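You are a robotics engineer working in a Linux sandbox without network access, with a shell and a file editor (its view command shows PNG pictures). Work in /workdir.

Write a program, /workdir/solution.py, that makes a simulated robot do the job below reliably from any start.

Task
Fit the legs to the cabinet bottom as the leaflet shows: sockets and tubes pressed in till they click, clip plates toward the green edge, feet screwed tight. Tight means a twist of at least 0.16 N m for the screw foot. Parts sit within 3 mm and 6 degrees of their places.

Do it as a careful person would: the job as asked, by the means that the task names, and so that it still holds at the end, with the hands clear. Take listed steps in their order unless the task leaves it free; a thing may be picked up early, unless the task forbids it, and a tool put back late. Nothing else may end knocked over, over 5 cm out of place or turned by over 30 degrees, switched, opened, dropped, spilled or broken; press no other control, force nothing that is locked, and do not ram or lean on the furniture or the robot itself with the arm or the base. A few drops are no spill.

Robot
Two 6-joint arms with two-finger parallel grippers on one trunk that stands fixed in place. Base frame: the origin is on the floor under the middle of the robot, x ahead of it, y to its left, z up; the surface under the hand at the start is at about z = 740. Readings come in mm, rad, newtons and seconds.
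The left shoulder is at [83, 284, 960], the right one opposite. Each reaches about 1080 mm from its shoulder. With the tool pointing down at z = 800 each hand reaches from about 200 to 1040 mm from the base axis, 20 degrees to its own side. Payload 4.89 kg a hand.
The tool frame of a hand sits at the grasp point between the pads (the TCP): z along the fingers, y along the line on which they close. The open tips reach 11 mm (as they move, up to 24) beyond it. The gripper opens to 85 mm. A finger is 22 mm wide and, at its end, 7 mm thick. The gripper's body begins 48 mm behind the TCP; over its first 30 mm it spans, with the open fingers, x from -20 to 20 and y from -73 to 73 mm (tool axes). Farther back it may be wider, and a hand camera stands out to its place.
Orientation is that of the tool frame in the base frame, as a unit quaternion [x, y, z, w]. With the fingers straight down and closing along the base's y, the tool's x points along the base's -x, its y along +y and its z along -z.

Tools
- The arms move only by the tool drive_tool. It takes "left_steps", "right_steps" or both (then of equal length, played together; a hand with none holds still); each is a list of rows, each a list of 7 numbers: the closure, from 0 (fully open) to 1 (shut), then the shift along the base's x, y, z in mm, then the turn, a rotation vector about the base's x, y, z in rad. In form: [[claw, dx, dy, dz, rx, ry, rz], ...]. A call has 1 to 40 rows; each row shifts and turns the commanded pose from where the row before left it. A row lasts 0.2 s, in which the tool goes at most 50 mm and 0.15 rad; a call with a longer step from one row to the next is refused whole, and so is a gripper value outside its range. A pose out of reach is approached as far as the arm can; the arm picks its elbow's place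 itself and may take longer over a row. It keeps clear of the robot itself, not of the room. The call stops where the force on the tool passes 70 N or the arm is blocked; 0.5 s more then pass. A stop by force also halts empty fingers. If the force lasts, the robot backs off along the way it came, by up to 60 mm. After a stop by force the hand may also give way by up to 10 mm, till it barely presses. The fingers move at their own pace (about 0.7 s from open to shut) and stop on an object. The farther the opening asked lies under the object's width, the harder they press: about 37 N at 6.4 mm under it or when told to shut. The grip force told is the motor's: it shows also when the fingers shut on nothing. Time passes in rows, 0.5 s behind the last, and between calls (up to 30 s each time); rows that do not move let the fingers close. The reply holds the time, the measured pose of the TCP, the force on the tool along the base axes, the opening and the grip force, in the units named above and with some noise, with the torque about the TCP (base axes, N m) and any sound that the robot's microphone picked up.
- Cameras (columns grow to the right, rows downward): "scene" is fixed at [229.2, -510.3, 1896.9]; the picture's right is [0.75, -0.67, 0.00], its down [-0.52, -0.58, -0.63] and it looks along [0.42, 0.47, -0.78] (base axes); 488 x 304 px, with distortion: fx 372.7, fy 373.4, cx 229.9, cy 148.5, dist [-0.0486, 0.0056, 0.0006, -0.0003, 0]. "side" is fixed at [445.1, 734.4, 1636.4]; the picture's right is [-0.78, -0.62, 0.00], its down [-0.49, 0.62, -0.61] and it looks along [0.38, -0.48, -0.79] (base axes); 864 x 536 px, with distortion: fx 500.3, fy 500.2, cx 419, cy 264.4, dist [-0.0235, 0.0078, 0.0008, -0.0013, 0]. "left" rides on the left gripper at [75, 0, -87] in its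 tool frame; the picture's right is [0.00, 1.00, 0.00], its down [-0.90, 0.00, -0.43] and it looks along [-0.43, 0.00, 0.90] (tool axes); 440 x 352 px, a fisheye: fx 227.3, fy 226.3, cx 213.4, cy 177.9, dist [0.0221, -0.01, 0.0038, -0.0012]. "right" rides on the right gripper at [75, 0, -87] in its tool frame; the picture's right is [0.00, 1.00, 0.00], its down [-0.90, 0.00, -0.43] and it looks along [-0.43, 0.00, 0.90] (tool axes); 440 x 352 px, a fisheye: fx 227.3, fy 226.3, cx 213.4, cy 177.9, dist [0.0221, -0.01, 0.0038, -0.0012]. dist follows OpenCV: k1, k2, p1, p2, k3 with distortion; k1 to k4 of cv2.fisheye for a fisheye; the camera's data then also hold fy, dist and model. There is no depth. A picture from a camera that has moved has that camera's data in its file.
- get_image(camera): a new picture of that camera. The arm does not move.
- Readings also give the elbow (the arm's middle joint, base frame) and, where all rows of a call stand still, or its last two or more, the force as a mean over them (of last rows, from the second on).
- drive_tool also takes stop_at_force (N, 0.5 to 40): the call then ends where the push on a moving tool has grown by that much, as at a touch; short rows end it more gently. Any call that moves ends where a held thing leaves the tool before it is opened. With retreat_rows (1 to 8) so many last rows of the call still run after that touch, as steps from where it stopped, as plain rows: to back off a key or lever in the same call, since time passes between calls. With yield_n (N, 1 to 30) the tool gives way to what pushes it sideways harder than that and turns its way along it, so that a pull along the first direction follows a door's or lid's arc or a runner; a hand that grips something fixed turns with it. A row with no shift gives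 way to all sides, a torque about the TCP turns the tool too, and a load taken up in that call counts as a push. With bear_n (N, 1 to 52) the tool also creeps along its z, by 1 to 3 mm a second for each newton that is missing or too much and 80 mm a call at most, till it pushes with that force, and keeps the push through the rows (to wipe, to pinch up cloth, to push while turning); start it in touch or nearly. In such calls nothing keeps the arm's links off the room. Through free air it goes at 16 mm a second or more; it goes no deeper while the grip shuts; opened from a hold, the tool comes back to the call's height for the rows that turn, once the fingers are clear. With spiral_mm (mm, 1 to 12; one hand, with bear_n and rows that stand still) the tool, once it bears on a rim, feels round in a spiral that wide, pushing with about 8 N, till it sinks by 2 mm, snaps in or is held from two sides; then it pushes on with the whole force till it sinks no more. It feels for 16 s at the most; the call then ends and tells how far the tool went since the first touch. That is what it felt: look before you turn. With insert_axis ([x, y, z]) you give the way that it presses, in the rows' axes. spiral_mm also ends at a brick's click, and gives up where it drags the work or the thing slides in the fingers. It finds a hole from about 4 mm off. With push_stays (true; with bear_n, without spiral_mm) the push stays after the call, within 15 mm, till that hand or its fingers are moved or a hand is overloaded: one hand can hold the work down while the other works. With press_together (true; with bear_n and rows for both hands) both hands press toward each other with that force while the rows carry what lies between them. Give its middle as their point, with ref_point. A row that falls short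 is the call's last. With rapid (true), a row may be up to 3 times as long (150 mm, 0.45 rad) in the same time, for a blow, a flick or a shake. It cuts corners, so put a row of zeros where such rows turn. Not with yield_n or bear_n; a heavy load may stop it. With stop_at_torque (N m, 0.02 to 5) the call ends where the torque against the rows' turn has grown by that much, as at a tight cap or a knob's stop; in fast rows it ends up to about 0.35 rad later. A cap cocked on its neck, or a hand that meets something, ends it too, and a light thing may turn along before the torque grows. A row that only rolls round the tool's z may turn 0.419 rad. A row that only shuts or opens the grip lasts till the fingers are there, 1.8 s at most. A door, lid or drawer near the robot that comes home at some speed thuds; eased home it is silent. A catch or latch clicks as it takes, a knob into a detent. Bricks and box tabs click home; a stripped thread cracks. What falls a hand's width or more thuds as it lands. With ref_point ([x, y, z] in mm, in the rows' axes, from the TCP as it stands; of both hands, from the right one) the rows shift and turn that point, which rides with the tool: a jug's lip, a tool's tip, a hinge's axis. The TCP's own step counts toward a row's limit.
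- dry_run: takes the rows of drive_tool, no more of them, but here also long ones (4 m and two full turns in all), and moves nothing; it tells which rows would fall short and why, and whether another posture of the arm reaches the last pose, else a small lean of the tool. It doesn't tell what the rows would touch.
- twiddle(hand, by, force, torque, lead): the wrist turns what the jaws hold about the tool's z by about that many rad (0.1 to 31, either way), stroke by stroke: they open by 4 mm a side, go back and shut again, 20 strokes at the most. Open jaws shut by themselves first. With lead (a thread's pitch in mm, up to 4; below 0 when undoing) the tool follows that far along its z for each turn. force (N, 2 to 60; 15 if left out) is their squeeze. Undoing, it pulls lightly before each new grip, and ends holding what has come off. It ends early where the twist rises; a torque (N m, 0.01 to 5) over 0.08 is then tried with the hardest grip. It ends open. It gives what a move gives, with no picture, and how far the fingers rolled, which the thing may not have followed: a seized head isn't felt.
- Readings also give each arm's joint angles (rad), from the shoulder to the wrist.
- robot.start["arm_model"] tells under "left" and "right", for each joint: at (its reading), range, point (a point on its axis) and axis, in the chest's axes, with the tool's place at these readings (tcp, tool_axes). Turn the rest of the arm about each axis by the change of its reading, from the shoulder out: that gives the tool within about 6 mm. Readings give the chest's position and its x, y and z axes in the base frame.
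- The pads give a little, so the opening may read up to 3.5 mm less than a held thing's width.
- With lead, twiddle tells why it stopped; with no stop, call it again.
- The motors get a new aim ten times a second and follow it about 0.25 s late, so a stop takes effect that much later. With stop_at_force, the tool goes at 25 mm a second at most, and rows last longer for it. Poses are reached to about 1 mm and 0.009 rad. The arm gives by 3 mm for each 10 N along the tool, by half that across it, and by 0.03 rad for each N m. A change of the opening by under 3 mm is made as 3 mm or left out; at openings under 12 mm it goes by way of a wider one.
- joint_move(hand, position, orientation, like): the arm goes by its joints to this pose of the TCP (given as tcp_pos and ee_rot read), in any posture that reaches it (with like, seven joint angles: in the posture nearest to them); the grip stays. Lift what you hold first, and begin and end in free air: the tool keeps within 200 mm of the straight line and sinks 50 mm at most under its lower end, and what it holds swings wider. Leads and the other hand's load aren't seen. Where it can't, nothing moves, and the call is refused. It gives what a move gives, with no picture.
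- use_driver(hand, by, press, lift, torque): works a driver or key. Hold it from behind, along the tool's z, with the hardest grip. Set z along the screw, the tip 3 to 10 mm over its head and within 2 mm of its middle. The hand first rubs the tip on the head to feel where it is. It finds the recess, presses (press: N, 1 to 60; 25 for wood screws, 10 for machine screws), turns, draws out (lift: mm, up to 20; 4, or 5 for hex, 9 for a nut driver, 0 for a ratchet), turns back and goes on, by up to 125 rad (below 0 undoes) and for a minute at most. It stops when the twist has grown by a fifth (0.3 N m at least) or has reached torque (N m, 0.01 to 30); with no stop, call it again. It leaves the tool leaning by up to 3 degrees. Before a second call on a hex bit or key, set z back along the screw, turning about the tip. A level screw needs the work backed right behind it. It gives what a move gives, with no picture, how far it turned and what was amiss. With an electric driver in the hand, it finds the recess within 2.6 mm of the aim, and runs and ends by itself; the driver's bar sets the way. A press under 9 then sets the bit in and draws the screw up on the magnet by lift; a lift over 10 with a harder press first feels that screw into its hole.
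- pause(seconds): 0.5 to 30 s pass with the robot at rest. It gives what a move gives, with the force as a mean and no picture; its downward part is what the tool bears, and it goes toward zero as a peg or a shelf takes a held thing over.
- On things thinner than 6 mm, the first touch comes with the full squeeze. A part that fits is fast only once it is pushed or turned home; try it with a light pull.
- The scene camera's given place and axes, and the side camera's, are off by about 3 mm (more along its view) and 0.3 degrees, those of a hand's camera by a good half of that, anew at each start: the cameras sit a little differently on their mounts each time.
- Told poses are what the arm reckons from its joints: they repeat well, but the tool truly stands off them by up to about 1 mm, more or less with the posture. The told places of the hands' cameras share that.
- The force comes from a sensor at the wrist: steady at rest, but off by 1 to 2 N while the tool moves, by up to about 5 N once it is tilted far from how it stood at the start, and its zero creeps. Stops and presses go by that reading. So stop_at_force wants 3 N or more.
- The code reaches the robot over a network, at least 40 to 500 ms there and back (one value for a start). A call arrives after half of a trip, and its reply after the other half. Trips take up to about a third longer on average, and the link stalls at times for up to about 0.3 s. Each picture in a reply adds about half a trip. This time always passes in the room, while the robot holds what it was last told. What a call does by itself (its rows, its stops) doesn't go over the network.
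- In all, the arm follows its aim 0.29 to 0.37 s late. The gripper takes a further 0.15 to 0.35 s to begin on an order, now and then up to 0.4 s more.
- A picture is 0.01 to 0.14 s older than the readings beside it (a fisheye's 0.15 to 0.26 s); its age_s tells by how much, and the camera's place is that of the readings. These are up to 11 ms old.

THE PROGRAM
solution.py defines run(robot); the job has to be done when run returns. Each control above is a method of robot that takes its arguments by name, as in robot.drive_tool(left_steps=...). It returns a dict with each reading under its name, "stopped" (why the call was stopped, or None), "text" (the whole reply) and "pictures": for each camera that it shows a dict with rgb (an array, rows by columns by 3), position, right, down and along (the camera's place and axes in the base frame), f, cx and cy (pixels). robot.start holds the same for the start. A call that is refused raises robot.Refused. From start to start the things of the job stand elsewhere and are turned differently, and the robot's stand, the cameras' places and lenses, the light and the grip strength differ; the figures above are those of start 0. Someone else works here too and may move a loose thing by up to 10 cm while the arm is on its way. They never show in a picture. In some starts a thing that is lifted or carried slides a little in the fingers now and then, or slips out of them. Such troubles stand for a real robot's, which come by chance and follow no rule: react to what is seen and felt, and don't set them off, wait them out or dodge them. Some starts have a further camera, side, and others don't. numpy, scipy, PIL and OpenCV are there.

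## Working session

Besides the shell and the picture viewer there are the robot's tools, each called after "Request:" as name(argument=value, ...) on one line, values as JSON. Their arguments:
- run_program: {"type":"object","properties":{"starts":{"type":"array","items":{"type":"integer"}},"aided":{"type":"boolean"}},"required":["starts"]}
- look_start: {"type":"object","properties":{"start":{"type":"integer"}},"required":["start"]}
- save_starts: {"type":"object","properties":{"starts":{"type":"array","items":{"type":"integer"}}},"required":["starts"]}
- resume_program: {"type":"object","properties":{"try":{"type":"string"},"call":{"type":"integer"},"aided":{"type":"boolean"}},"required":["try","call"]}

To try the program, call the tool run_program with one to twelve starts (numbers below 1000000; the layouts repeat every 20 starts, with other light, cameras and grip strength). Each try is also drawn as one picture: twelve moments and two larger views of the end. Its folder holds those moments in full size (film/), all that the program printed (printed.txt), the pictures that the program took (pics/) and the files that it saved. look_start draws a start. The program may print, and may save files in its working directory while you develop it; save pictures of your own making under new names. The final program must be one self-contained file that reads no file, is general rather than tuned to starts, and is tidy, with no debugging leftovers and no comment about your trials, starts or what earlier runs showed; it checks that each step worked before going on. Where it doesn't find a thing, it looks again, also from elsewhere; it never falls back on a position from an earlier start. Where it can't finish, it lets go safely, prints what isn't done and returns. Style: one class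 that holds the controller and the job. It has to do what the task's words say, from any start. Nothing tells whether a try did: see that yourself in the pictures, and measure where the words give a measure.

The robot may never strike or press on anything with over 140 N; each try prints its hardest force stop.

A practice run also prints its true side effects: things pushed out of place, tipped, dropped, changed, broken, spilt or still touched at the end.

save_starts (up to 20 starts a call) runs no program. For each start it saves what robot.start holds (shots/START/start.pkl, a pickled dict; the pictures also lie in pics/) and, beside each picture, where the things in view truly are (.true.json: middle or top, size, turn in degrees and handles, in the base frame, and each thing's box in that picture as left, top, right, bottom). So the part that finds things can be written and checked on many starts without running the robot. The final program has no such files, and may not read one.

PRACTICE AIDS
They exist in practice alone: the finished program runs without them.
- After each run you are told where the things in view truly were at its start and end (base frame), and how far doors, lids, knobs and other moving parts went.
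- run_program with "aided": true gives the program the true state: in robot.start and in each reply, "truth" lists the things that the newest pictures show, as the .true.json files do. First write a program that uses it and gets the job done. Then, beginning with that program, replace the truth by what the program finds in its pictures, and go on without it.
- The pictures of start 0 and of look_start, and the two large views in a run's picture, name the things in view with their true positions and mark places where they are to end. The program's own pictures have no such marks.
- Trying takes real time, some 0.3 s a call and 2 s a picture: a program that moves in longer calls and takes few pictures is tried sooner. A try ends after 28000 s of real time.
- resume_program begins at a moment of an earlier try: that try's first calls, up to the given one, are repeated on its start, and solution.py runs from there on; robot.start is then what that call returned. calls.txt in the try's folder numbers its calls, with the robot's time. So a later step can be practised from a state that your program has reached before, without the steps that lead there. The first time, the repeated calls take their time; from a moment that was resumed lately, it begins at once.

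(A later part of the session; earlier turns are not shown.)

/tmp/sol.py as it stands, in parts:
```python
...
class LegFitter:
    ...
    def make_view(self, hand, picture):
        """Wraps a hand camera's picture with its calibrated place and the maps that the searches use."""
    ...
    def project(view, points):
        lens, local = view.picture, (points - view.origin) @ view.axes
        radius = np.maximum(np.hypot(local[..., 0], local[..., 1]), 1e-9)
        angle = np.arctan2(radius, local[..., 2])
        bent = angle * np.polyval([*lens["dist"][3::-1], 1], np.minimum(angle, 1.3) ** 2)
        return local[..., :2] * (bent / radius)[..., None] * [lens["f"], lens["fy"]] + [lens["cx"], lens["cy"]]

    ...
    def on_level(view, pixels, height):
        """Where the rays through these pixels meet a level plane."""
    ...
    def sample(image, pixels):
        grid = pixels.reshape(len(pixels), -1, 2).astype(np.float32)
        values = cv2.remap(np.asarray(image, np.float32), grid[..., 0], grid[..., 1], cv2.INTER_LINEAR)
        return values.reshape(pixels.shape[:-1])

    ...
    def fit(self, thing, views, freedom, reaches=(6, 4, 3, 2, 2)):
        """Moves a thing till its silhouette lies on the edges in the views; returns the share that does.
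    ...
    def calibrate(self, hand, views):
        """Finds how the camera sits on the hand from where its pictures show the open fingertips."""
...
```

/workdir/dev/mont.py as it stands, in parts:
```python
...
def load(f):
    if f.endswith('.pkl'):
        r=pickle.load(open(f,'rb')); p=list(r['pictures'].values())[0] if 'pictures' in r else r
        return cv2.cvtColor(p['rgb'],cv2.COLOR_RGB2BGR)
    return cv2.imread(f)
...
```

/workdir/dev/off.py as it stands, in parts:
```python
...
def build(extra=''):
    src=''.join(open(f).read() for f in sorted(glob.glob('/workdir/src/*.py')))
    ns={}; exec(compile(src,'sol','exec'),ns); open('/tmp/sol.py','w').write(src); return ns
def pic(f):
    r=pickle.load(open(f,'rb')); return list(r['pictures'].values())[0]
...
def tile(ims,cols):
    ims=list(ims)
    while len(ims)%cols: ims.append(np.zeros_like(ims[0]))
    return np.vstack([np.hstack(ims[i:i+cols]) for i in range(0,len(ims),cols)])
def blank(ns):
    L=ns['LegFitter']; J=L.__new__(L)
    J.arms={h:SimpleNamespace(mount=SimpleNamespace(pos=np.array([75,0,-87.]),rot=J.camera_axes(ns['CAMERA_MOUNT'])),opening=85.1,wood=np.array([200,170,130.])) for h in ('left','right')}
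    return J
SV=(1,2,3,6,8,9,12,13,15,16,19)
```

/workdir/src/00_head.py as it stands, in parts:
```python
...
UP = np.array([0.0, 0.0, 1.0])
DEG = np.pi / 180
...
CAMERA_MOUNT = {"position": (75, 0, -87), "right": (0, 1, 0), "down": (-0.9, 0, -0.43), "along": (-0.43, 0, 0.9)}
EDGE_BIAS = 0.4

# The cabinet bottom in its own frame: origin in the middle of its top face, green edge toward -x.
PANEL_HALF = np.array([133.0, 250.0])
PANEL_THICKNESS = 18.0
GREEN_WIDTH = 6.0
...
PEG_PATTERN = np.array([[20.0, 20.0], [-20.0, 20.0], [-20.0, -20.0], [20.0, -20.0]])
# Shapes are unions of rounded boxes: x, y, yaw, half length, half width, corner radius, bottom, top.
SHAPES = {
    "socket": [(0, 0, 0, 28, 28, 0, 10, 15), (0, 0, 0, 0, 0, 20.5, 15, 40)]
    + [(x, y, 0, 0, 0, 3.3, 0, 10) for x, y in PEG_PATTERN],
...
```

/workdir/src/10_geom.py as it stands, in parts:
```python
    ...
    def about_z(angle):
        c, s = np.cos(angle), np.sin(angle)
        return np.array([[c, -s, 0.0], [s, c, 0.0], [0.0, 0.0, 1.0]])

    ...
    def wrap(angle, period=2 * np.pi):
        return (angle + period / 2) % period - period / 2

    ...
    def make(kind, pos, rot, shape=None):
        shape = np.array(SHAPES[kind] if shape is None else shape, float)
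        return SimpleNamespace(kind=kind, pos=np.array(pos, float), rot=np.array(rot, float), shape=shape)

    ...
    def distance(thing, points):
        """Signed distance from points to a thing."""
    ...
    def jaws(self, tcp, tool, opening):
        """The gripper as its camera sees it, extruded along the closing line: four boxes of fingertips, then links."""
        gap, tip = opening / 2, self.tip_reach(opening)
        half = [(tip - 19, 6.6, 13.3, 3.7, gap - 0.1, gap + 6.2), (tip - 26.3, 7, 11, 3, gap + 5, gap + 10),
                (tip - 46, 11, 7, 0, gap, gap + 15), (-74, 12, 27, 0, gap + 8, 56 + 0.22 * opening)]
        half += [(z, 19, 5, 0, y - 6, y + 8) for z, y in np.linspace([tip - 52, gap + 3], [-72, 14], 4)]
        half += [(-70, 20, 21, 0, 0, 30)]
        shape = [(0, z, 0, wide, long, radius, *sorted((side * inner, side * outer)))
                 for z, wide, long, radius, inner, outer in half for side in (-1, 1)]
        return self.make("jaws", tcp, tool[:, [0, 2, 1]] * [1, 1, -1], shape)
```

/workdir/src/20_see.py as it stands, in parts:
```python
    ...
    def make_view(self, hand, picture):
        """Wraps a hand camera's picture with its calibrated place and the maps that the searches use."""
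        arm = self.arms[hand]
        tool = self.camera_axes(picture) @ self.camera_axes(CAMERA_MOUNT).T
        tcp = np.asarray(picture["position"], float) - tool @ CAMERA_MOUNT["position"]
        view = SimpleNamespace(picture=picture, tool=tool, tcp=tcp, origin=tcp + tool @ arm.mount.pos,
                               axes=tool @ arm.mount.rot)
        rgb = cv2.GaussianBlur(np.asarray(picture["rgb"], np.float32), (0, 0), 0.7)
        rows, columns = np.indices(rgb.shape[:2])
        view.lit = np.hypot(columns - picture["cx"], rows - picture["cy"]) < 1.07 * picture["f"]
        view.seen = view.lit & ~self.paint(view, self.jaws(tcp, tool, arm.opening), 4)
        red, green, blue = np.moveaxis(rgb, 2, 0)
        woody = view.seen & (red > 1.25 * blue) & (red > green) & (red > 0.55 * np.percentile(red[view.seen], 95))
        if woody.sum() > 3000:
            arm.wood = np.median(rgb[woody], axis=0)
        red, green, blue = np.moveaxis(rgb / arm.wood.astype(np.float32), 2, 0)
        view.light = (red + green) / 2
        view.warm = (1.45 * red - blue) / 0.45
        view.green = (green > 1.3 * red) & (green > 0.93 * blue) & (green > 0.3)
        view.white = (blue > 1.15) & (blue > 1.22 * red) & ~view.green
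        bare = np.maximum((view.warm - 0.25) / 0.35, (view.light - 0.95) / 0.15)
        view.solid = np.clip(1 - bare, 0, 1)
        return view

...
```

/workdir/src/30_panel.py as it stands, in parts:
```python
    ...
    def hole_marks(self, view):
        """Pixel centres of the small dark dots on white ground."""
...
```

View /tmp/m.png

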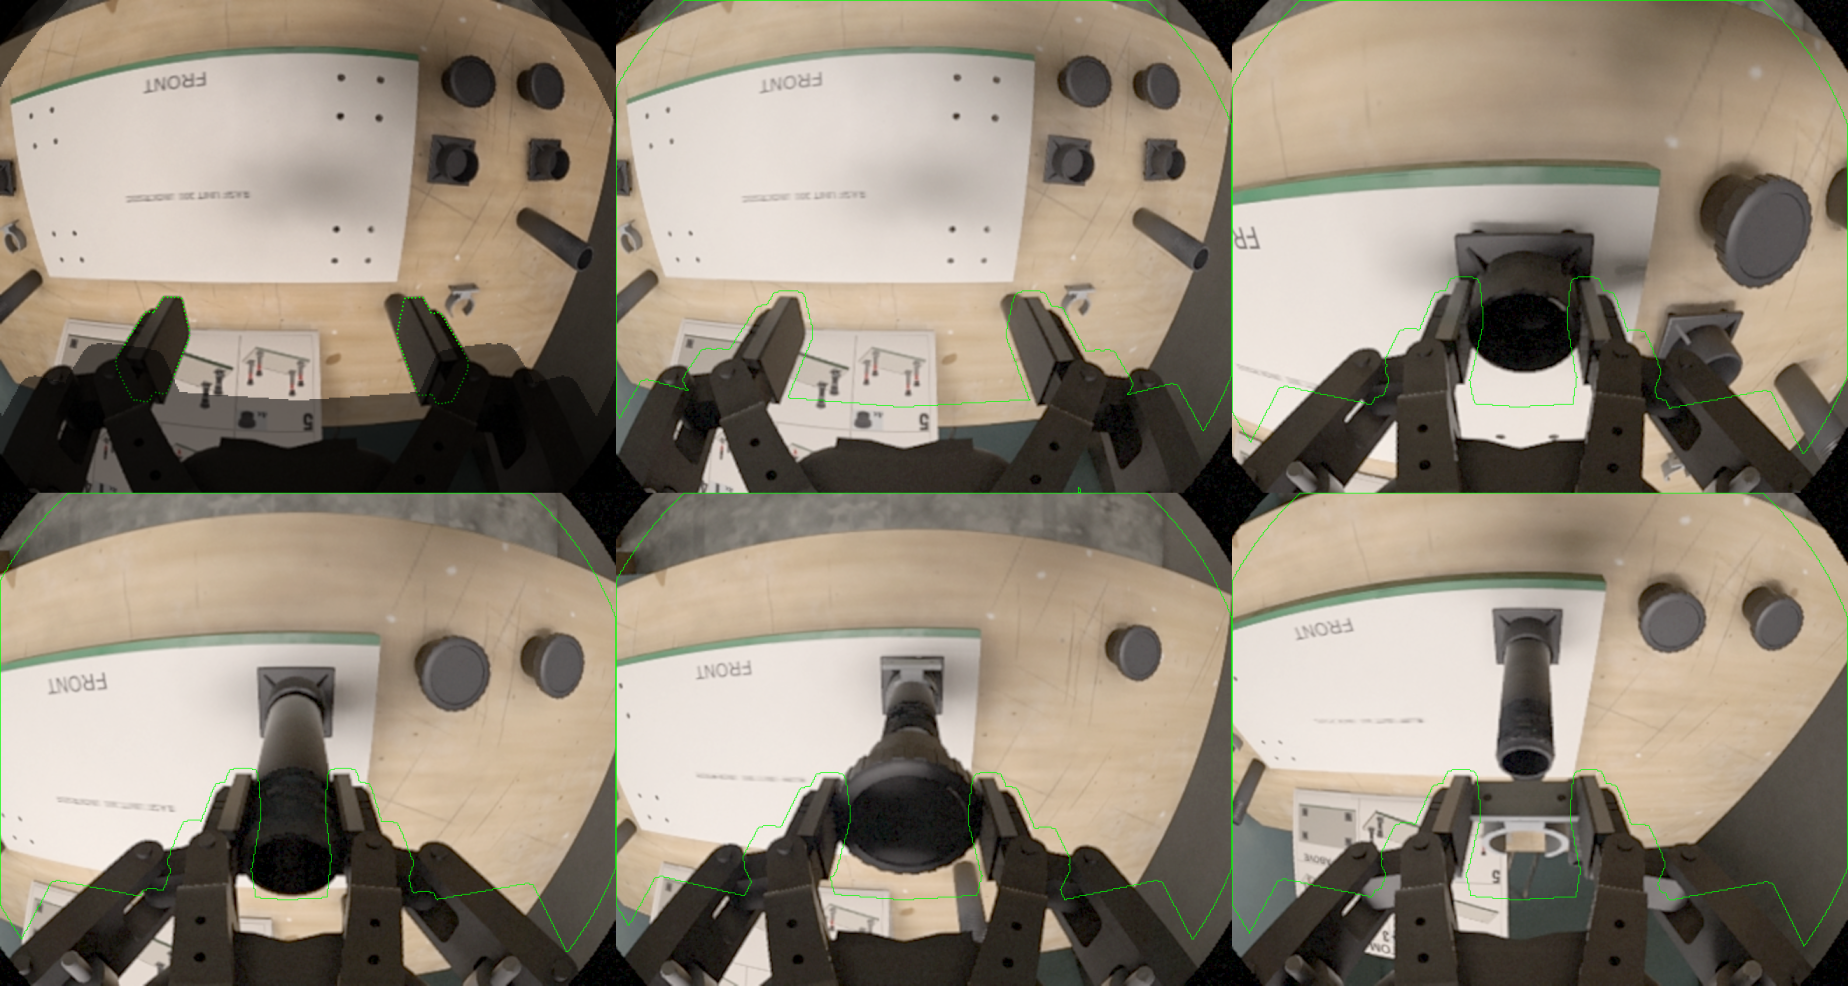

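```bash
cd /workdir; sed -i 's/(-74, 12, 27, 0, gap + 8, 56 + 0.22 \* opening)/(-78, 12, 27, 0, gap + 8, 56 + 0.22 * opening)/; s/half += \[(-70, 20, 21, 0, 0, 30)\]/half += [(-75, 20, 21, 0, 0, 30)]/; s/(z, 19, 5, 0, y - 6, y + 8) for z, y in np.linspace(\[tip - 52, gap + 3\], \[-72, 14\], 4)/(z, 19, 5, 0, y - 5, y + 8) for z, y in np.linspace([tip - 54, gap + 4], [-72, 16], 4)/' src/10_geom.py
cat >> src/30_panel.py <<'E'
    def find_panel(self, views):
        """Places the panel by its green edge, the long thin green strip with white on one side."""
        for view in views:
            count, labels = cv2.connectedComponents(cv2.dilate((view.green & view.seen).astype(np.uint8), None))
            for label in range(1, count):
                pixels = np.argwhere((labels == label) & view.green)[:, ::-1].astype(float)
                if len(pixels) < 200:
                    continue
                points = self.on_level(view, pixels, self.table + PANEL_THICKNESS)
                along = np.r_[np.linalg.svd(points[:, :2] - points[:, :2].mean(0), full_matrices=False)[2][0], 0]
                low, high = np.percentile(points @ along, [0, 100])
                for back in (np.cross(along, UP), np.cross(UP, along)):
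                    edge = points.mean(0) + along * ((low + high) / 2 - points.mean(0) @ along)
                    beside = edge + 18 * back + np.linspace(-240, 240, 25)[:, None] * along
                    if (abs(high - low - 2 * PANEL_HALF[1]) < 20 and np.std(points @ back) < 8
                            and self.sample(view.white, self.project(view, beside)).mean() > 0.5):
                        self.panel = self.make("panel", edge + back * (PANEL_HALF[0] - GREEN_WIDTH / 2),
                                               self.about_z(np.arctan2(back[1], back[0])))
                        return True
        return False

    def match_holes(self, views, spots, freedom, gates):
        """Moves the panel till the holes at these spots lie on the dots in the views; returns how many do.

        Freedom is how far it is likely to be off in x, y, z and yaw."""
        holes = np.array([[*(spot + peg), 0] for spot in spots for peg in PEG_PATTERN])
        marks, total, matched = [self.hole_marks(view) for view in views], np.zeros(4), 0
        for gate in gates:
            points = holes @ self.panel.rot.T + self.panel.pos
            pivot, slopes, misses = points.mean(0), [], []
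            for view, dots in zip(views, marks):
                for dot, point in zip(dots, self.on_level(view, dots, pivot[2])):
                    hole = points[np.linalg.norm(points - point, axis=1).argmin()]
                    if np.linalg.norm(hole - point) < gate:
                        moves = np.vstack([np.eye(3), np.cross(UP, hole - pivot)]) * np.array(freedom)[:, None]
                        slopes.append((self.project(view, hole + 0.01 * moves) - self.project(view, hole)).T / 0.01)
                        misses.append(dot - self.project(view, hole))
            matched = len(slopes)
            if matched < 2:
                return 0
            slope, miss = np.vstack(slopes) / 0.4, np.concatenate(misses) / 0.4
            step = np.linalg.solve(slope.T @ slope + np.eye(4), slope.T @ miss - total)
            total += step
            turn = self.about_z(step[3] * freedom[3])
            self.panel.pos = pivot + turn @ (self.panel.pos - pivot) + step[:3] * freedom[:3]
            self.panel.rot = turn @ self.panel.rot
        return matched

E
cat > src/40_parts.py <<'E'
    # ------------------------------------------------------------------ the table and what is on it

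    def floor_under(self, points):
        """Height of the panel or the table under these points."""
        on_panel = np.all(np.abs((points - self.panel.pos) @ self.panel.rot)[..., :2] < PANEL_HALF, axis=-1)
        return np.where(on_panel, self.panel.pos[2], self.table)

    def grid(self, centre, half, cell):
        x, y = np.meshgrid(*(np.arange(-h, h, cell) + c for c, h in zip(centre, half)), indexing="ij")
        points = np.stack([x, y, 0 * x], -1)
        points[..., 2] = self.floor_under(points)
        return points

    def stack_views(self, views, points, images):
        """What each view's image holds at these points; NaN where the view doesn't show them."""
        layers = []
        for view, image in zip(views, images):
            pixels = self.project(view, points)
            layers.append(np.where(self.sample(view.seen, pixels) > 0.99, self.sample(image, pixels), np.nan))
        return np.array(layers)

    def map_room(self, views):
        """Finds the table's extent and the leaflet; the arms keep out of the unknown room beside the table."""
        points = self.grid(self.panel.pos[:2], (600, 900), 5.0)
        wood = (self.stack_views(views, points, [view.warm for view in views]) > 0.6).any(0)
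        flat = cv2.morphologyEx((wood | (points[..., 2] > self.table)).astype(np.uint8), cv2.MORPH_OPEN, np.ones((9, 9)))
        labels = cv2.connectedComponents(flat)[1]
        top = labels == labels[labels.shape[0] // 2, labels.shape[1] // 2]
        self.table_span = np.array([np.percentile([row[mask, axis][end] for row, mask in zip(rows, masks) if mask.any()], 50 - 25 * side)
                                    for end, side in ((0, 1), (-1, -1))
                                    for axis, rows, masks in ((0, points.swapaxes(0, 1), top.T), (1, points, top))]).reshape(2, 2)
        (near, right), (far, left) = self.table_span
        self.walls = [self.make("wall", [(near + far) / 2, y, self.table], np.eye(3),
                                [(0, 0, 0, (far - near) / 2 + 150, 200, 0, -300, 1000)])
                      for y in (right - WALL_ROOM - 200, left + WALL_ROOM + 200)]
        inside = np.all((points[..., :2] > self.table_span[0] + 10) & (points[..., :2] < self.table_span[1] - 10), -1)
        covered = inside & ~wood & (self.distance(self.panel, points) > 10)
        bulk = cv2.morphologyEx(covered.astype(np.uint8), cv2.MORPH_OPEN, np.ones((15, 15)))
        count, labels, stats, _ = cv2.connectedComponentsWithStats(bulk)
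        self.stands = []
        for label in range(1, count):
            if stats[label, cv2.CC_STAT_AREA] * 25 < 30000:
                continue
            blob = labels == label
            front = np.array([column[mask][0] for column, mask in zip(points.swapaxes(0, 1), blob.T) if mask.any()])
            core = front[len(front) // 5:-len(front) // 5]
            rot = self.about_z(-np.arctan(np.polyfit(core[:, 1], core[:, 0], 1)[0]))
            local = (points[blob] - core.mean(0)) @ rot
            sides = np.percentile(local[local[:, 0] < 60, 1], [0, 100])
            lean = Rotation.from_rotvec([0, LEAFLET_LEAN, 0]).as_matrix()
            self.stands.append(self.make("leaflet", core.mean(0), rot @ lean,
                                         [(100, sides.mean(), 0, 106, np.ptp(sides) / 2 + 8, 0, -20, LEAFLET_HEIGHT)]))

    def rest_poses(self, kind):
        """The ways in which a part may rest on a level top, as parts resting about the origin."""
        yaws = {"socket": np.arange(0, 90, 15), "clip": np.arange(0, 360, 15)}.get(kind, [0])
        poses = [self.make(kind, [0, 0, 0], self.about_z(yaw * DEG)) for yaw in yaws]
        if kind == "tube":
            for yaw in np.arange(0, 180, 12) * DEG:
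                rot = self.about_z(yaw) @ Rotation.from_rotvec([0, np.pi / 2, 0]).as_matrix()
                poses.append(self.make(kind, 16.6 * UP - 62 * rot[:, 2], rot))
        return poses

    def on_top(self, thing, shift, turn):
        """The freedom of a thing that rests on a level top."""
        round_about_up = thing.kind in ("tube", "foot") and abs(thing.rot[2, 2]) > 0.9
        return np.diag([shift, shift, 0.7, 0, 0, 0 if round_about_up else turn])[[0, 1, 2, 5]]

    def propose(self, views, points, kinds):
        """Parts that may stand on this grid, by how well the space that is solid in all views matches them."""
        cell = points[1, 0, 0] - points[0, 0, 0]
        solid = [view.solid for view in views]
        slices = {z: np.fmin.reduce(self.stack_views(views, points + z * UP, solid)) for z in (13, 30, 70, 110)}
        grey = self.stack_views(views, points + 17 * UP, [view.solid * np.clip(view.light / 0.25 - 1.5, 0, 1) for view in views])
        grey = np.nansum(grey, 0) / np.maximum(np.isfinite(grey).sum(0), 1)
        offsets = np.arange(-30, 31) * cell
        patch = np.stack([*np.meshgrid(offsets, offsets, indexing="ij"), np.zeros((61, 61))], -1)
        free = np.all((points[..., :2] > self.table_span[0] + 10) & (points[..., :2] < self.table_span[1] - 10), -1)
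        for stand in self.stands:
            free &= self.distance(stand, points) > 5
        found = []
        for kind in kinds:
            poses, scores = self.rest_poses(kind), []
            for pose in poses:
                levels = []
                for z, image in ({17: grey} if kind == "clip" else slices).items():
                    gap = self.distance(pose, patch + z * UP)
                    flat = self.distance(self.make(kind, pose.pos, pose.rot), patch + z * UP)
                    core, band = gap < 0, (gap > 4) & (gap < 10)
                    if core.any():
                        kernel = core / core.sum() - 0.7 * band / band.sum()
                        levels.append(cv2.filter2D(np.nan_to_num(image).astype(np.float32), -1, kernel.astype(np.float32)))
                scores.append(np.min(levels, 0) if kind == "tube" else np.mean(levels, 0))
            for group in {round(pose.rot[2, 2]) for pose in poses}:
                members = [i for i, pose in enumerate(poses) if round(pose.rot[2, 2]) == group]
                stack = np.array([scores[i] for i in members])
                best = stack.max(0) * free
                peaks = (best == cv2.dilate(best, np.ones((13, 13)))) & (best > (0.12 if kind == "clip" else 0.42))
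                for i, j in sorted(np.argwhere(peaks), key=lambda at: -best[at[0], at[1]])[:16]:
                    pose = poses[members[stack[:, i, j].argmax()]]
                    found.append(self.make(kind, points[i, j] + pose.pos, pose.rot))
                    found[-1].score = best[i, j]
        return found

    def near_views(self, thing, views):
        """The few views that show a thing best."""
        def cost(view):
            middle = self.middle(thing)
            hidden = self.sample(view.seen, self.project(view, middle[None]))[0] < 0.99
            return np.linalg.norm(middle - view.origin) + 1000 * hidden
        return [view for view in sorted(views, key=cost)[:4] if cost(view) < 600]

    def find_parts(self, views, centre, half, kinds=tuple(PART_KINDS)):
        """The loose parts that the views show about this centre."""
        candidates = self.propose(views, self.grid(centre[:2], half, 2.5), kinds)
        for thing in candidates:
            thing.share = self.fit(thing, self.near_views(thing, views), self.on_top(thing, 5, 0.2))
        self.dbg = candidates
        found = []
        for thing in sorted(candidates, key=lambda thing: -thing.share):
            if thing.share > 0.4 and all(np.linalg.norm((self.middle(thing) - self.middle(other))[:2]) > 32 for other in found):
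                found.append(thing)
        return found

E
python3 - <<'E'
s=open('/workdir/src/00_head.py').read()
s=s.replace('SHAPES = {\n','PART_KINDS = ("socket", "tube", "clip", "foot")\nSHAPES = {\n    "panel": [(0, 0, 0, *PANEL_HALF, 0, -PANEL_THICKNESS, 0)],\n')
s=s.replace('EDGE_BIAS = 0.4\n','EDGE_BIAS = 0.4\nWALL_ROOM = 12.0\nLEAFLET_LEAN = 27 * DEG\nLEAFLET_HEIGHT = 310.0\n')
open('/workdir/src/00_head.py','w').write(s)
E
cat >> dev/off.py <<'E'
def truth(s):
    al={}
    for c in ('scene','side','left','right'):
        for t in json.load(open(f'/workdir/shots/{s}/pics/000_{c}.true.json'))['things']: al[t['name'],tuple(t['centre'])]=t
    return list(al.values())
def tmid(J,t):
    return J.middle(t)+(t.rot@[-6,0,0] if t.kind=='clip' else 0)
def surveyed(ns,s):
    J=blank(ns); J.table=740.; V=[]
    for h in ('left','right'):
        P=[pic(f'/workdir/runs/009_start{s}/{h}{i}.pkl') for i in range(5)]
        J.calibrate(h,[J.make_view(h,p) for p in P]); V+=[J.make_view(h,p) for p in P]
    ok=J.find_panel([V[0],V[5]]); J.p0=J.panel.pos.copy()
    J.nh=J.match_holes(V,np.array(ns['LEG_SPOTS']),np.array([8,8,4,.02]),(14,8,4,3)); J.table=J.panel.pos[2]-18
    J.map_room(V)
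    return J,V
E
cat > /tmp/a.py <<'E'
import sys; sys.path.insert(0,'dev')
from off import *
ns=build(); E={}
for s in SV:
    t0=time.time(); J,V=surveyed(ns,s); t1=time.time()
    F=J.find_parts(V,J.panel.pos,(400,620)); T=truth(s)
    st=J.stands[0]
    print(s,J.p0.round(0),J.panel.pos.round(1),J.nh,J.table_span.round().ravel(),len(J.stands),(st.pos+st.rot[:,1]*st.shape[0,1]).round()[:2],st.shape[0,4].round(),'n',len(F),len(J.dbg),'t %.1f %.1f'%(t1-t0,time.time()-t1))
    for f in J.dbg:
        c=[t for t in T if f.kind in t['name']]; t=min(c,key=lambda t:np.linalg.norm(tmid(J,f)-t['centre'])); d=tmid(J,f)-t['centre']
        ok=np.linalg.norm(d)<6 and f.rot[2,2]>.9
        yaw=np.degrees(np.arctan2(f.rot[1,0],f.rot[0,0]))-90-t['yaw']; yaw=J.wrap(yaw,90) if f.kind=='socket' else J.wrap(yaw,360) if f.kind=='clip' else 0
        E.setdefault((f.kind,ok),[]).append([*d,yaw,f.share,f.score,f.bias if hasattr(f,'bias') else 0])
        if not ok and any(f is g for g in F): print('   false',f.kind,f.pos.round(),f.rot[2,2].round(),round(f.share,2))
for k,v in sorted(E.items()):
    v=np.array(v); print(k,len(v),*((('mean',v.mean(0).round(2),'sd',v.std(0).round(2),'min',v.min(0)[4:6].round(2))) if k[1] else ('top shares',np.sort(v[:,4])[-5:].round(2))))
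E
python3 /tmp/a.py
```

```text
Traceback (most recent call last):
  File "/tmp/a.py", line 5, in <module>
    t0=time.time(); J,V=surveyed(ns,s); t1=time.time()
                        ~~~~~~~~^^^^^^
  File "/workdir/dev/off.py", line 39, in surveyed
    ok=J.find_panel([V[0],V[5]]); J.p0=J.panel.pos.copy()
                                       ^^^^^^^
AttributeError: 'LegFitter' object has no attribute 'panel'
```

```bash
cd /workdir; cat > /tmp/d.py <<'E'
import sys; sys.path.insert(0,'dev')
from off import *
ns=build(); ims=[]
for s,h in ((1,'left'),(16,'right'),(12,'left'),(13,'left'),(19,'right'),(9,'left')):
    J=blank(ns); v=J.make_view(h,pic(f'runs/009_start{s}/{h}0.pkl')); a=v.picture['rgb'][...,::-1].copy(); a[v.green]=(0,0,255); a[v.white]=(255,200,0); a[~v.seen]//=3; ims.append(a); print(J.arms[h].wood)
cv2.imwrite('/tmp/m.png',tile(ims,3))
E
python3 /tmp/d.py
```

```text
[197.03337 166.41748 123.78569]
[236.38097 203.48688 148.16843]
[229.53484 188.05814 141.58754]
[227.05966 199.13692 152.83853]
[205.20285 179.6377  134.59547]
[243.33893 214.52232 172.54347]
```

View /tmp/m.png

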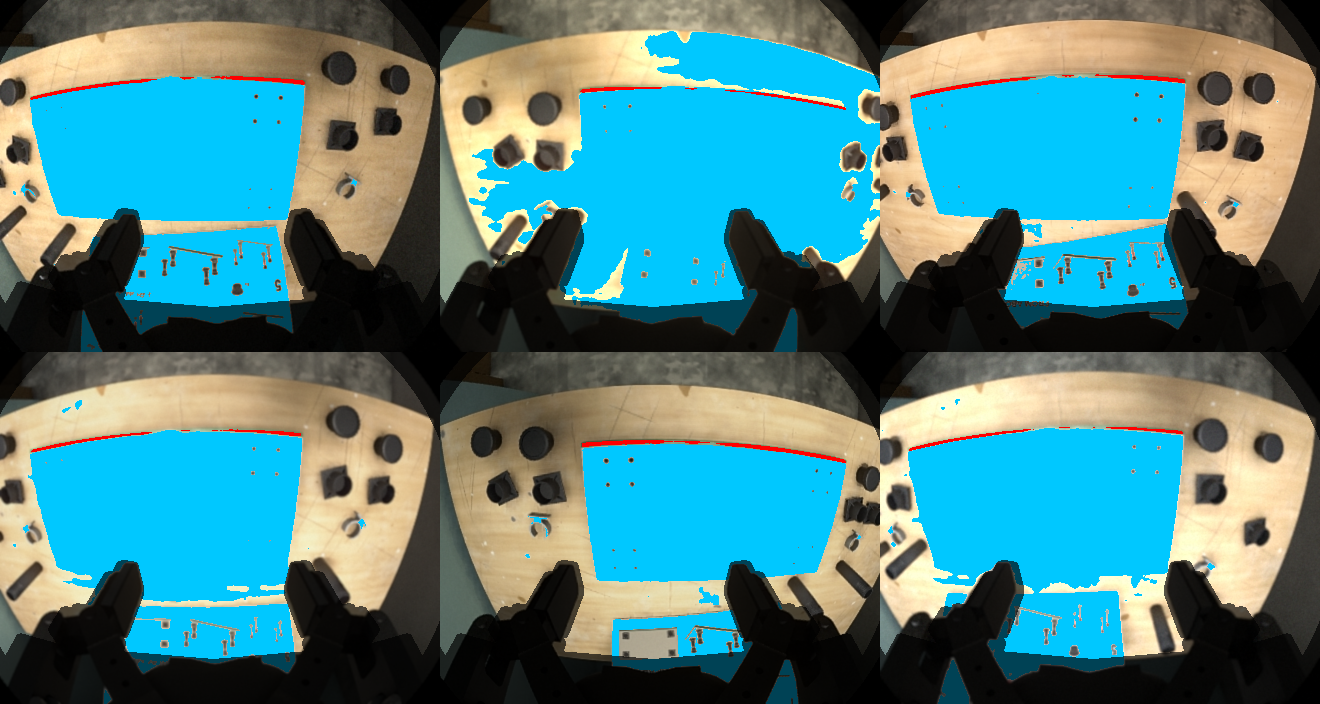

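```bash
cd /workdir; python3 - <<'E'
s=open('src/30_panel.py').read()
i=s.index('    def find_panel'); j=s.index('    def match_holes')
s=s[:i]+'''    def find_panel(self, views):
        """Places the panel by its green edge: the line that most green lies on, with white on one side of it."""
        points = np.vstack([self.on_level(view, np.argwhere(view.green & view.seen)[:, ::-1].astype(float),
                                          self.table + PANEL_THICKNESS) for view in views])
        points = points[np.linalg.norm(points[:, :2], axis=1) < 1400]
        if len(points) < 150:
            return False
        on_line = np.zeros(len(points), bool)
        for yaw in np.arange(0, 180, 0.5) * DEG:
            bins = np.round((points @ self.about_z(yaw)[:, 0] + 1400) / 4).astype(int)
            near = np.abs(bins - np.convolve(np.bincount(bins), np.ones(3), "same").argmax()) <= 2
            on_line = near if near.sum() > on_line.sum() else on_line
        points = points[on_line]
        along = np.r_[np.linalg.svd(points[:, :2] - points[:, :2].mean(0), full_matrices=False)[2][0], 0]
        marks = np.sort(points @ along)
        counts = np.searchsorted(marks, marks + 2 * PANEL_HALF[1] + 6) - np.arange(len(marks))
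        low, high = marks[counts.argmax()], marks[counts.argmax() + counts.max() - 1]
        if high - low < 2 * PANEL_HALF[1] - 25:
            return False
        edge = points.mean(0) + along * ((low + high) / 2 - points.mean(0) @ along)
        strip = edge + np.linspace(-220, 220, 23)[:, None] * along
        back = max((np.cross(along, UP), np.cross(UP, along)), key=lambda way: np.nanmean(
            self.stack_views(views, strip + 35 * way, [view.light - view.warm for view in views])))
        self.panel = self.make("panel", edge + back * (PANEL_HALF[0] - GREEN_WIDTH / 2),
                               self.about_z(np.arctan2(back[1], back[0])))
        return True

'''+s[j:]
open('src/30_panel.py','w').write(s)
s=open('src/20_see.py').read()
s=s.replace('''        view.white = (blue > 1.15) & (blue > 1.22 * red) & ~view.green
''','')
open('src/20_see.py','w').write(s)
E
python3 /tmp/a.py
```

```text
1 [794. 177. 758.] [793.9 176.  758.4] 73 [ 569. -419. 1269.  776.] 1 [998. 210.] 212.0 n 11 34 t 0.5 2.4
2 [795. 175. 758.] [794.4 174.8 759.6] 80 [ 574. -420. 1264.  775.] 1 [1015.  201.] 147.0 n 14 39 t 0.5 2.3
3 [795. 176. 758.] [794.1 174.7 759.7] 73 [ 574. -420. 1264.  770.] 1 [1011.  251.] 190.0 n 14 41 t 0.7 2.3
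6 [794. 176. 758.] [793.5 175.  759.1] 85 [ 573. -420. 1263.  770.] 1 [1030.  180.] 147.0 n 11 38 t 0.4 2.4
8 [795. 176. 758.] [794.4 175.4 759.4] 67 [ 574. -420. 1269.  775.] 1 [1024.  217.] 146.0 n 10 32 t 0.5 2.2
9 [795. 177. 758.] [794.3 175.5 759. ] 66 [ 569. -419. 1269.  776.] 1 [1032.  145.] 226.0 n 14 38 t 0.5 2.3
12 [794. 176. 758.] [793.5 175.2 758.8] 74 [ 574. -420. 1269.  775.] 1 [1023.  236.] 200.0 n 11 35 t 0.4 2.1
13 [796. 175. 758.] [794.8 174.7 758.3] 73 [ 570. -420. 1270.  775.] 1 [1052.  192.] 159.0 n 11 34 t 0.5 2.3
15 [794. 176. 758.] [793.  175.7 756.9] 65 [ 568. -424. 1268.  776.] 1 [1013.  222.] 161.0 n 10 33 t 0.4 2.2
16 [795. 174. 758.] [794.  174.6 759.3] 56 [ 574. -425. 1269.  780.] 1 [988. 143.] 153.0 n 11 38 t 0.4 2.2
19 [795. 176. 758.] [794.3 175.2 758.6] 88 [ 574. -420. 1264.  775.] 1 [1055.   86.] 147.0 n 13 38 t 0.4 2.5
('clip', np.False_) 154 top shares [0.27 0.28 0.3  0.31 0.33]
('clip', np.True_) 22 mean [1.03 0.09 0.95 0.31 0.63 0.7  0.2 ] sd [0.81 0.74 0.81 0.5  0.05 0.07 0.13] min [0.55 0.56]
('foot', np.False_) 50 top shares [0.3  0.3  0.31 0.31 0.32]
('foot', np.True_) 44 mean [ 0.22 -0.12  0.43  0.    0.83  0.84 -0.32] sd [0.97 0.97 0.66 0.   0.06 0.02 0.09] min [0.67 0.76]
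('socket', np.False_) 48 top shares [0.3  0.3  0.31 0.34 0.34]
('socket', np.True_) 44 mean [ 0.1  -0.1   0.49  0.07  0.81  0.85 -0.31] sd [0.86 0.89 0.85 0.31 0.06 0.03 0.12] min [0.69 0.78]
('tube', np.False_) 18 top shares [0.17 0.18 0.18 0.21 0.23]
('tube', np.True_) 20 mean [-0.95 -0.41  0.52  0.    0.71  0.53 -0.51] sd [0.7  1.37 0.53 0.   0.05 0.08 0.12] min [0.62 0.44]
```

```bash
cd /workdir; python3 - <<'E'
s=open('src/40_parts.py').read()
s=s.replace('''[view.warm for view in views]) > 0.6).any(0)''','''[view.wood for view in views]) > 0.9).any(0)''')
s=s.replace('''scores.append(np.min(levels, 0) if kind == "tube" else np.mean(levels, 0))''','''scores.append(np.mean(levels, 0))''')
s=s.replace('''                    flat = self.distance(self.make(kind, pose.pos, pose.rot), patch + z * UP)
''','')
s=s.replace("        self.stands = []\n","        self.stands = []\n        self.dbg = covered, wood\n")
open('src/40_parts.py','w').write(s)
s=open('src/20_see.py').read()
s=s.replace('''        view.green =''','''        view.wood = (blue < 1.15 * red) & (red > 0.45) & (green < 1.1 * red)
        view.green =''')
open('src/20_see.py','w').write(s)
E
cat > /tmp/d.py <<'E'
import sys; sys.path.insert(0,'dev')
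from off import *
ns=build(); ims=[]
for s in SV:
    J,V=surveyed(ns,s); c,w=J.dbg; a=np.zeros(c.shape+(3,),np.uint8); a[w]=(60,120,170); a[c]=255
    P=J.grid(J.panel.pos[:2],(600,900),5.)
    for st in J.stands:
        d=J.distance(st,P); a[np.abs(d)<3]=(0,0,255)
    ims.append(a[40:230])
cv2.imwrite('/tmp/m.png',tile(ims,4))
E
python3 /tmp/d.py; python3 /tmp/a.py
```

```text
1 [794. 177. 758.] [793.9 176.  758.4] 73 [ 569. -419. 1269.  776.] 1 [988. 183.] 182.0 n 14 38 t 0.5 2.3
2 [795. 175. 758.] [794.4 174.8 759.6] 80 [ 569. -420. 1264.  770.] 1 [1015.  204.] 148.0 n 14 40 t 0.5 2.2
3 [795. 176. 758.] [794.1 174.7 759.7] 73 [ 574. -420. 1264.  770.] 1 [1003.  211.] 154.0 n 14 41 t 0.5 2.4
6 [794. 176. 758.] [793.5 175.  759.1] 85 [ 568. -420. 1263.  770.] 1 [1032.  195.] 132.0 n 14 41 t 0.5 2.3
8 [795. 176. 758.] [794.4 175.4 759.4] 67 [ 569. -420. 1269.  775.] 1 [1019.  231.] 131.0 n 14 38 t 0.4 2.3
9 [795. 177. 758.] [794.3 175.5 759. ] 66 [ 569. -419. 1269.  776.] 1 [1010.   99.] 190.0 n 14 38 t 0.5 2.2
12 [794. 176. 758.] [793.5 175.2 758.8] 74 [ 569. -420. 1269.  775.] 1 [1025.  244.] 206.0 n 14 38 t 0.4 2.3
13 [796. 175. 758.] [794.8 174.7 758.3] 73 [ 570. -425. 1270.  775.] 1 [1049.  189.] 154.0 n 14 38 t 0.5 2.4
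15 [794. 176. 758.] [793.  175.7 756.9] 65 [ 568. -424. 1273.  776.] 1 [1015.  241.] 140.0 n 14 38 t 0.4 2.3
16 [795. 174. 758.] [794.  174.6 759.3] 56 [ 569. -420. 1269.  775.] 1 [987. 147.] 158.0 n 14 41 t 0.5 2.4
19 [795. 176. 758.] [794.3 175.2 758.6] 88 [ 569. -420. 1269.  770.] 1 [1054.   88.] 150.0 n 14 39 t 0.5 2.3
('clip', np.False_) 154 top shares [0.27 0.28 0.3  0.31 0.33]
('clip', np.True_) 22 mean [1.03 0.09 0.95 0.31 0.63 0.7  0.2 ] sd [0.81 0.74 0.81 0.5  0.05 0.07 0.13] min [0.55 0.56]
('foot', np.False_) 50 top shares [0.3  0.3  0.31 0.31 0.32]
('foot', np.True_) 44 mean [ 0.22 -0.12  0.43  0.    0.83  0.84 -0.32] sd [0.97 0.97 0.66 0.   0.06 0.02 0.09] min [0.67 0.76]
('socket', np.False_) 48 top shares [0.3  0.3  0.31 0.34 0.34]
('socket', np.True_) 44 mean [ 0.1  -0.1   0.49  0.07  0.81  0.85 -0.31] sd [0.86 0.89 0.85 0.31 0.06 0.03 0.12] min [0.69 0.78]
('tube', np.False_) 24 top shares [0.17 0.17 0.18 0.21 0.23]
('tube', np.True_) 44 mean [-0.89 -0.21  0.18  0.    0.7   0.66 -0.48] sd [0.78 1.14 0.86 0.   0.06 0.07 0.12] min [0.55 0.49]
```

View /tmp/m.png

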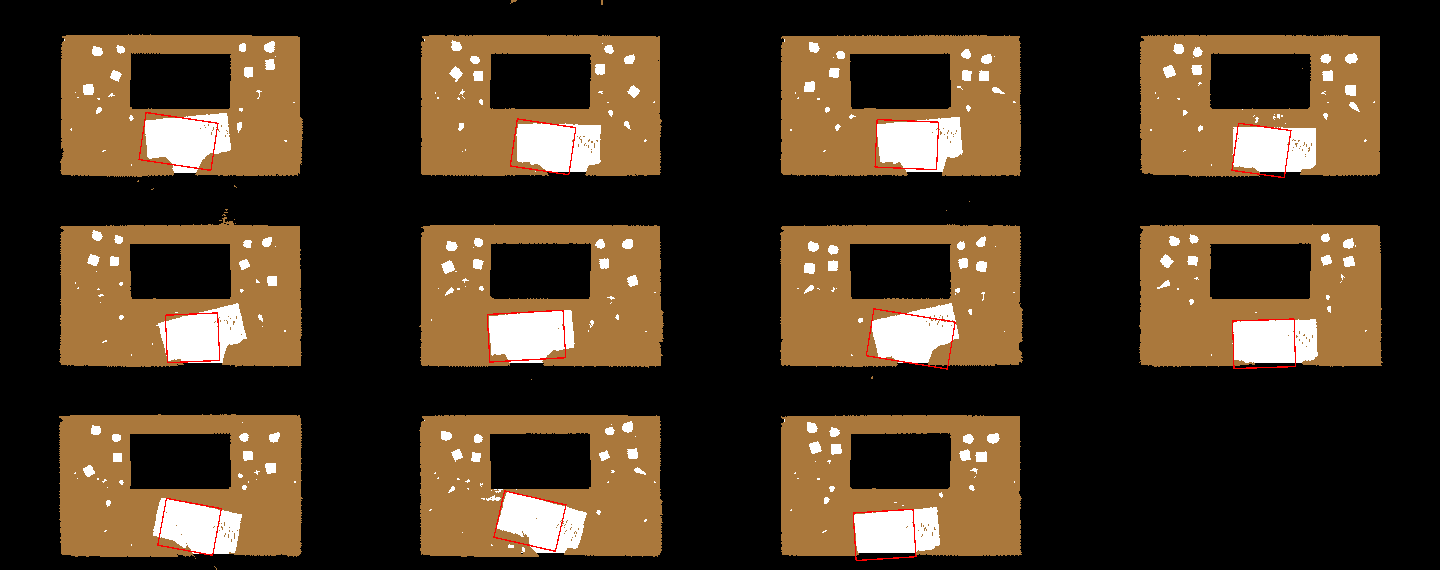

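```bash
cd /workdir; python3 - <<'E'
s=open('src/40_parts.py').read()
s=s.replace('''        covered = inside & ~wood & (self.distance(self.panel, points) > 10)
''','''        covered = inside & ~top & (self.distance(self.panel, points) > 10)
''')
s=s.replace("np.ones((9, 9)))","np.ones((4, 4)))").replace("np.ones((15, 15)))","np.ones((7, 7)))")
s=s.replace("np.ones((4, 4)))","np.ones((5, 5)))")
s=s.replace('''        flat = cv2.morphologyEx((wood | (points[..., 2] > self.table)).astype(np.uint8), cv2.MORPH_OPEN, np.ones((5, 5)))
''','''        flat = cv2.medianBlur((wood | (self.distance(self.panel, points) < 10)).astype(np.uint8), 5)
''')
open('src/40_parts.py','w').write(s)
E
python3 /tmp/d.py; python3 /tmp/a.py | head -11
```

```text
1 [794. 177. 758.] [793.9 176.  758.4] 73 [ 569. -419. 1269.  781.] 1 [976. 203.] 216.0 n 14 38 t 0.4 2.1
2 [795. 175. 758.] [794.4 174.8 759.6] 80 [ 569. -420. 1269.  770.] 1 [1015.  268.] 216.0 n 14 40 t 0.4 2.0
3 [795. 176. 758.] [794.1 174.7 759.7] 73 [ 569. -420. 1269.  775.] 1 [996. 262.] 217.0 n 14 41 t 0.4 2.5
6 [794. 176. 758.] [793.5 175.  759.1] 85 [ 568. -425. 1268.  770.] 1 [1031.  246.] 214.0 n 14 41 t 0.5 2.8
8 [795. 176. 758.] [794.4 175.4 759.4] 67 [ 569. -420. 1269.  775.] 1 [1009.  263.] 214.0 n 14 38 t 0.4 2.1
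9 [795. 177. 758.] [794.3 175.5 759. ] 66 [ 569. -419. 1269.  779.] 1 [1008.  123.] 215.0 n 14 38 t 0.4 2.2
12 [794. 176. 758.] [793.5 175.2 758.8] 74 [ 569. -420. 1269.  780.] 1 [1003.  228.] 217.0 n 14 38 t 0.4 2.6
13 [796. 175. 758.] [794.8 174.7 758.3] 73 [ 570. -425. 1270.  775.] 1 [1047.  246.] 216.0 n 14 38 t 0.5 2.3
15 [794. 176. 758.] [793.  175.7 756.9] 65 [ 568. -424. 1273.  776.] 1 [1022.  279.] 216.0 n 14 38 t 0.5 2.2
16 [795. 174. 758.] [794.  174.6 759.3] 56 [ 569. -425. 1274.  780.] 1 [1002.  204.] 215.0 n 14 41 t 0.4 2.2
19 [795. 176. 758.] [794.3 175.2 758.6] 88 [ 569. -420. 1269.  775.] 1 [1048.  149.] 216.0 n 14 39 t 0.4 2.1
```

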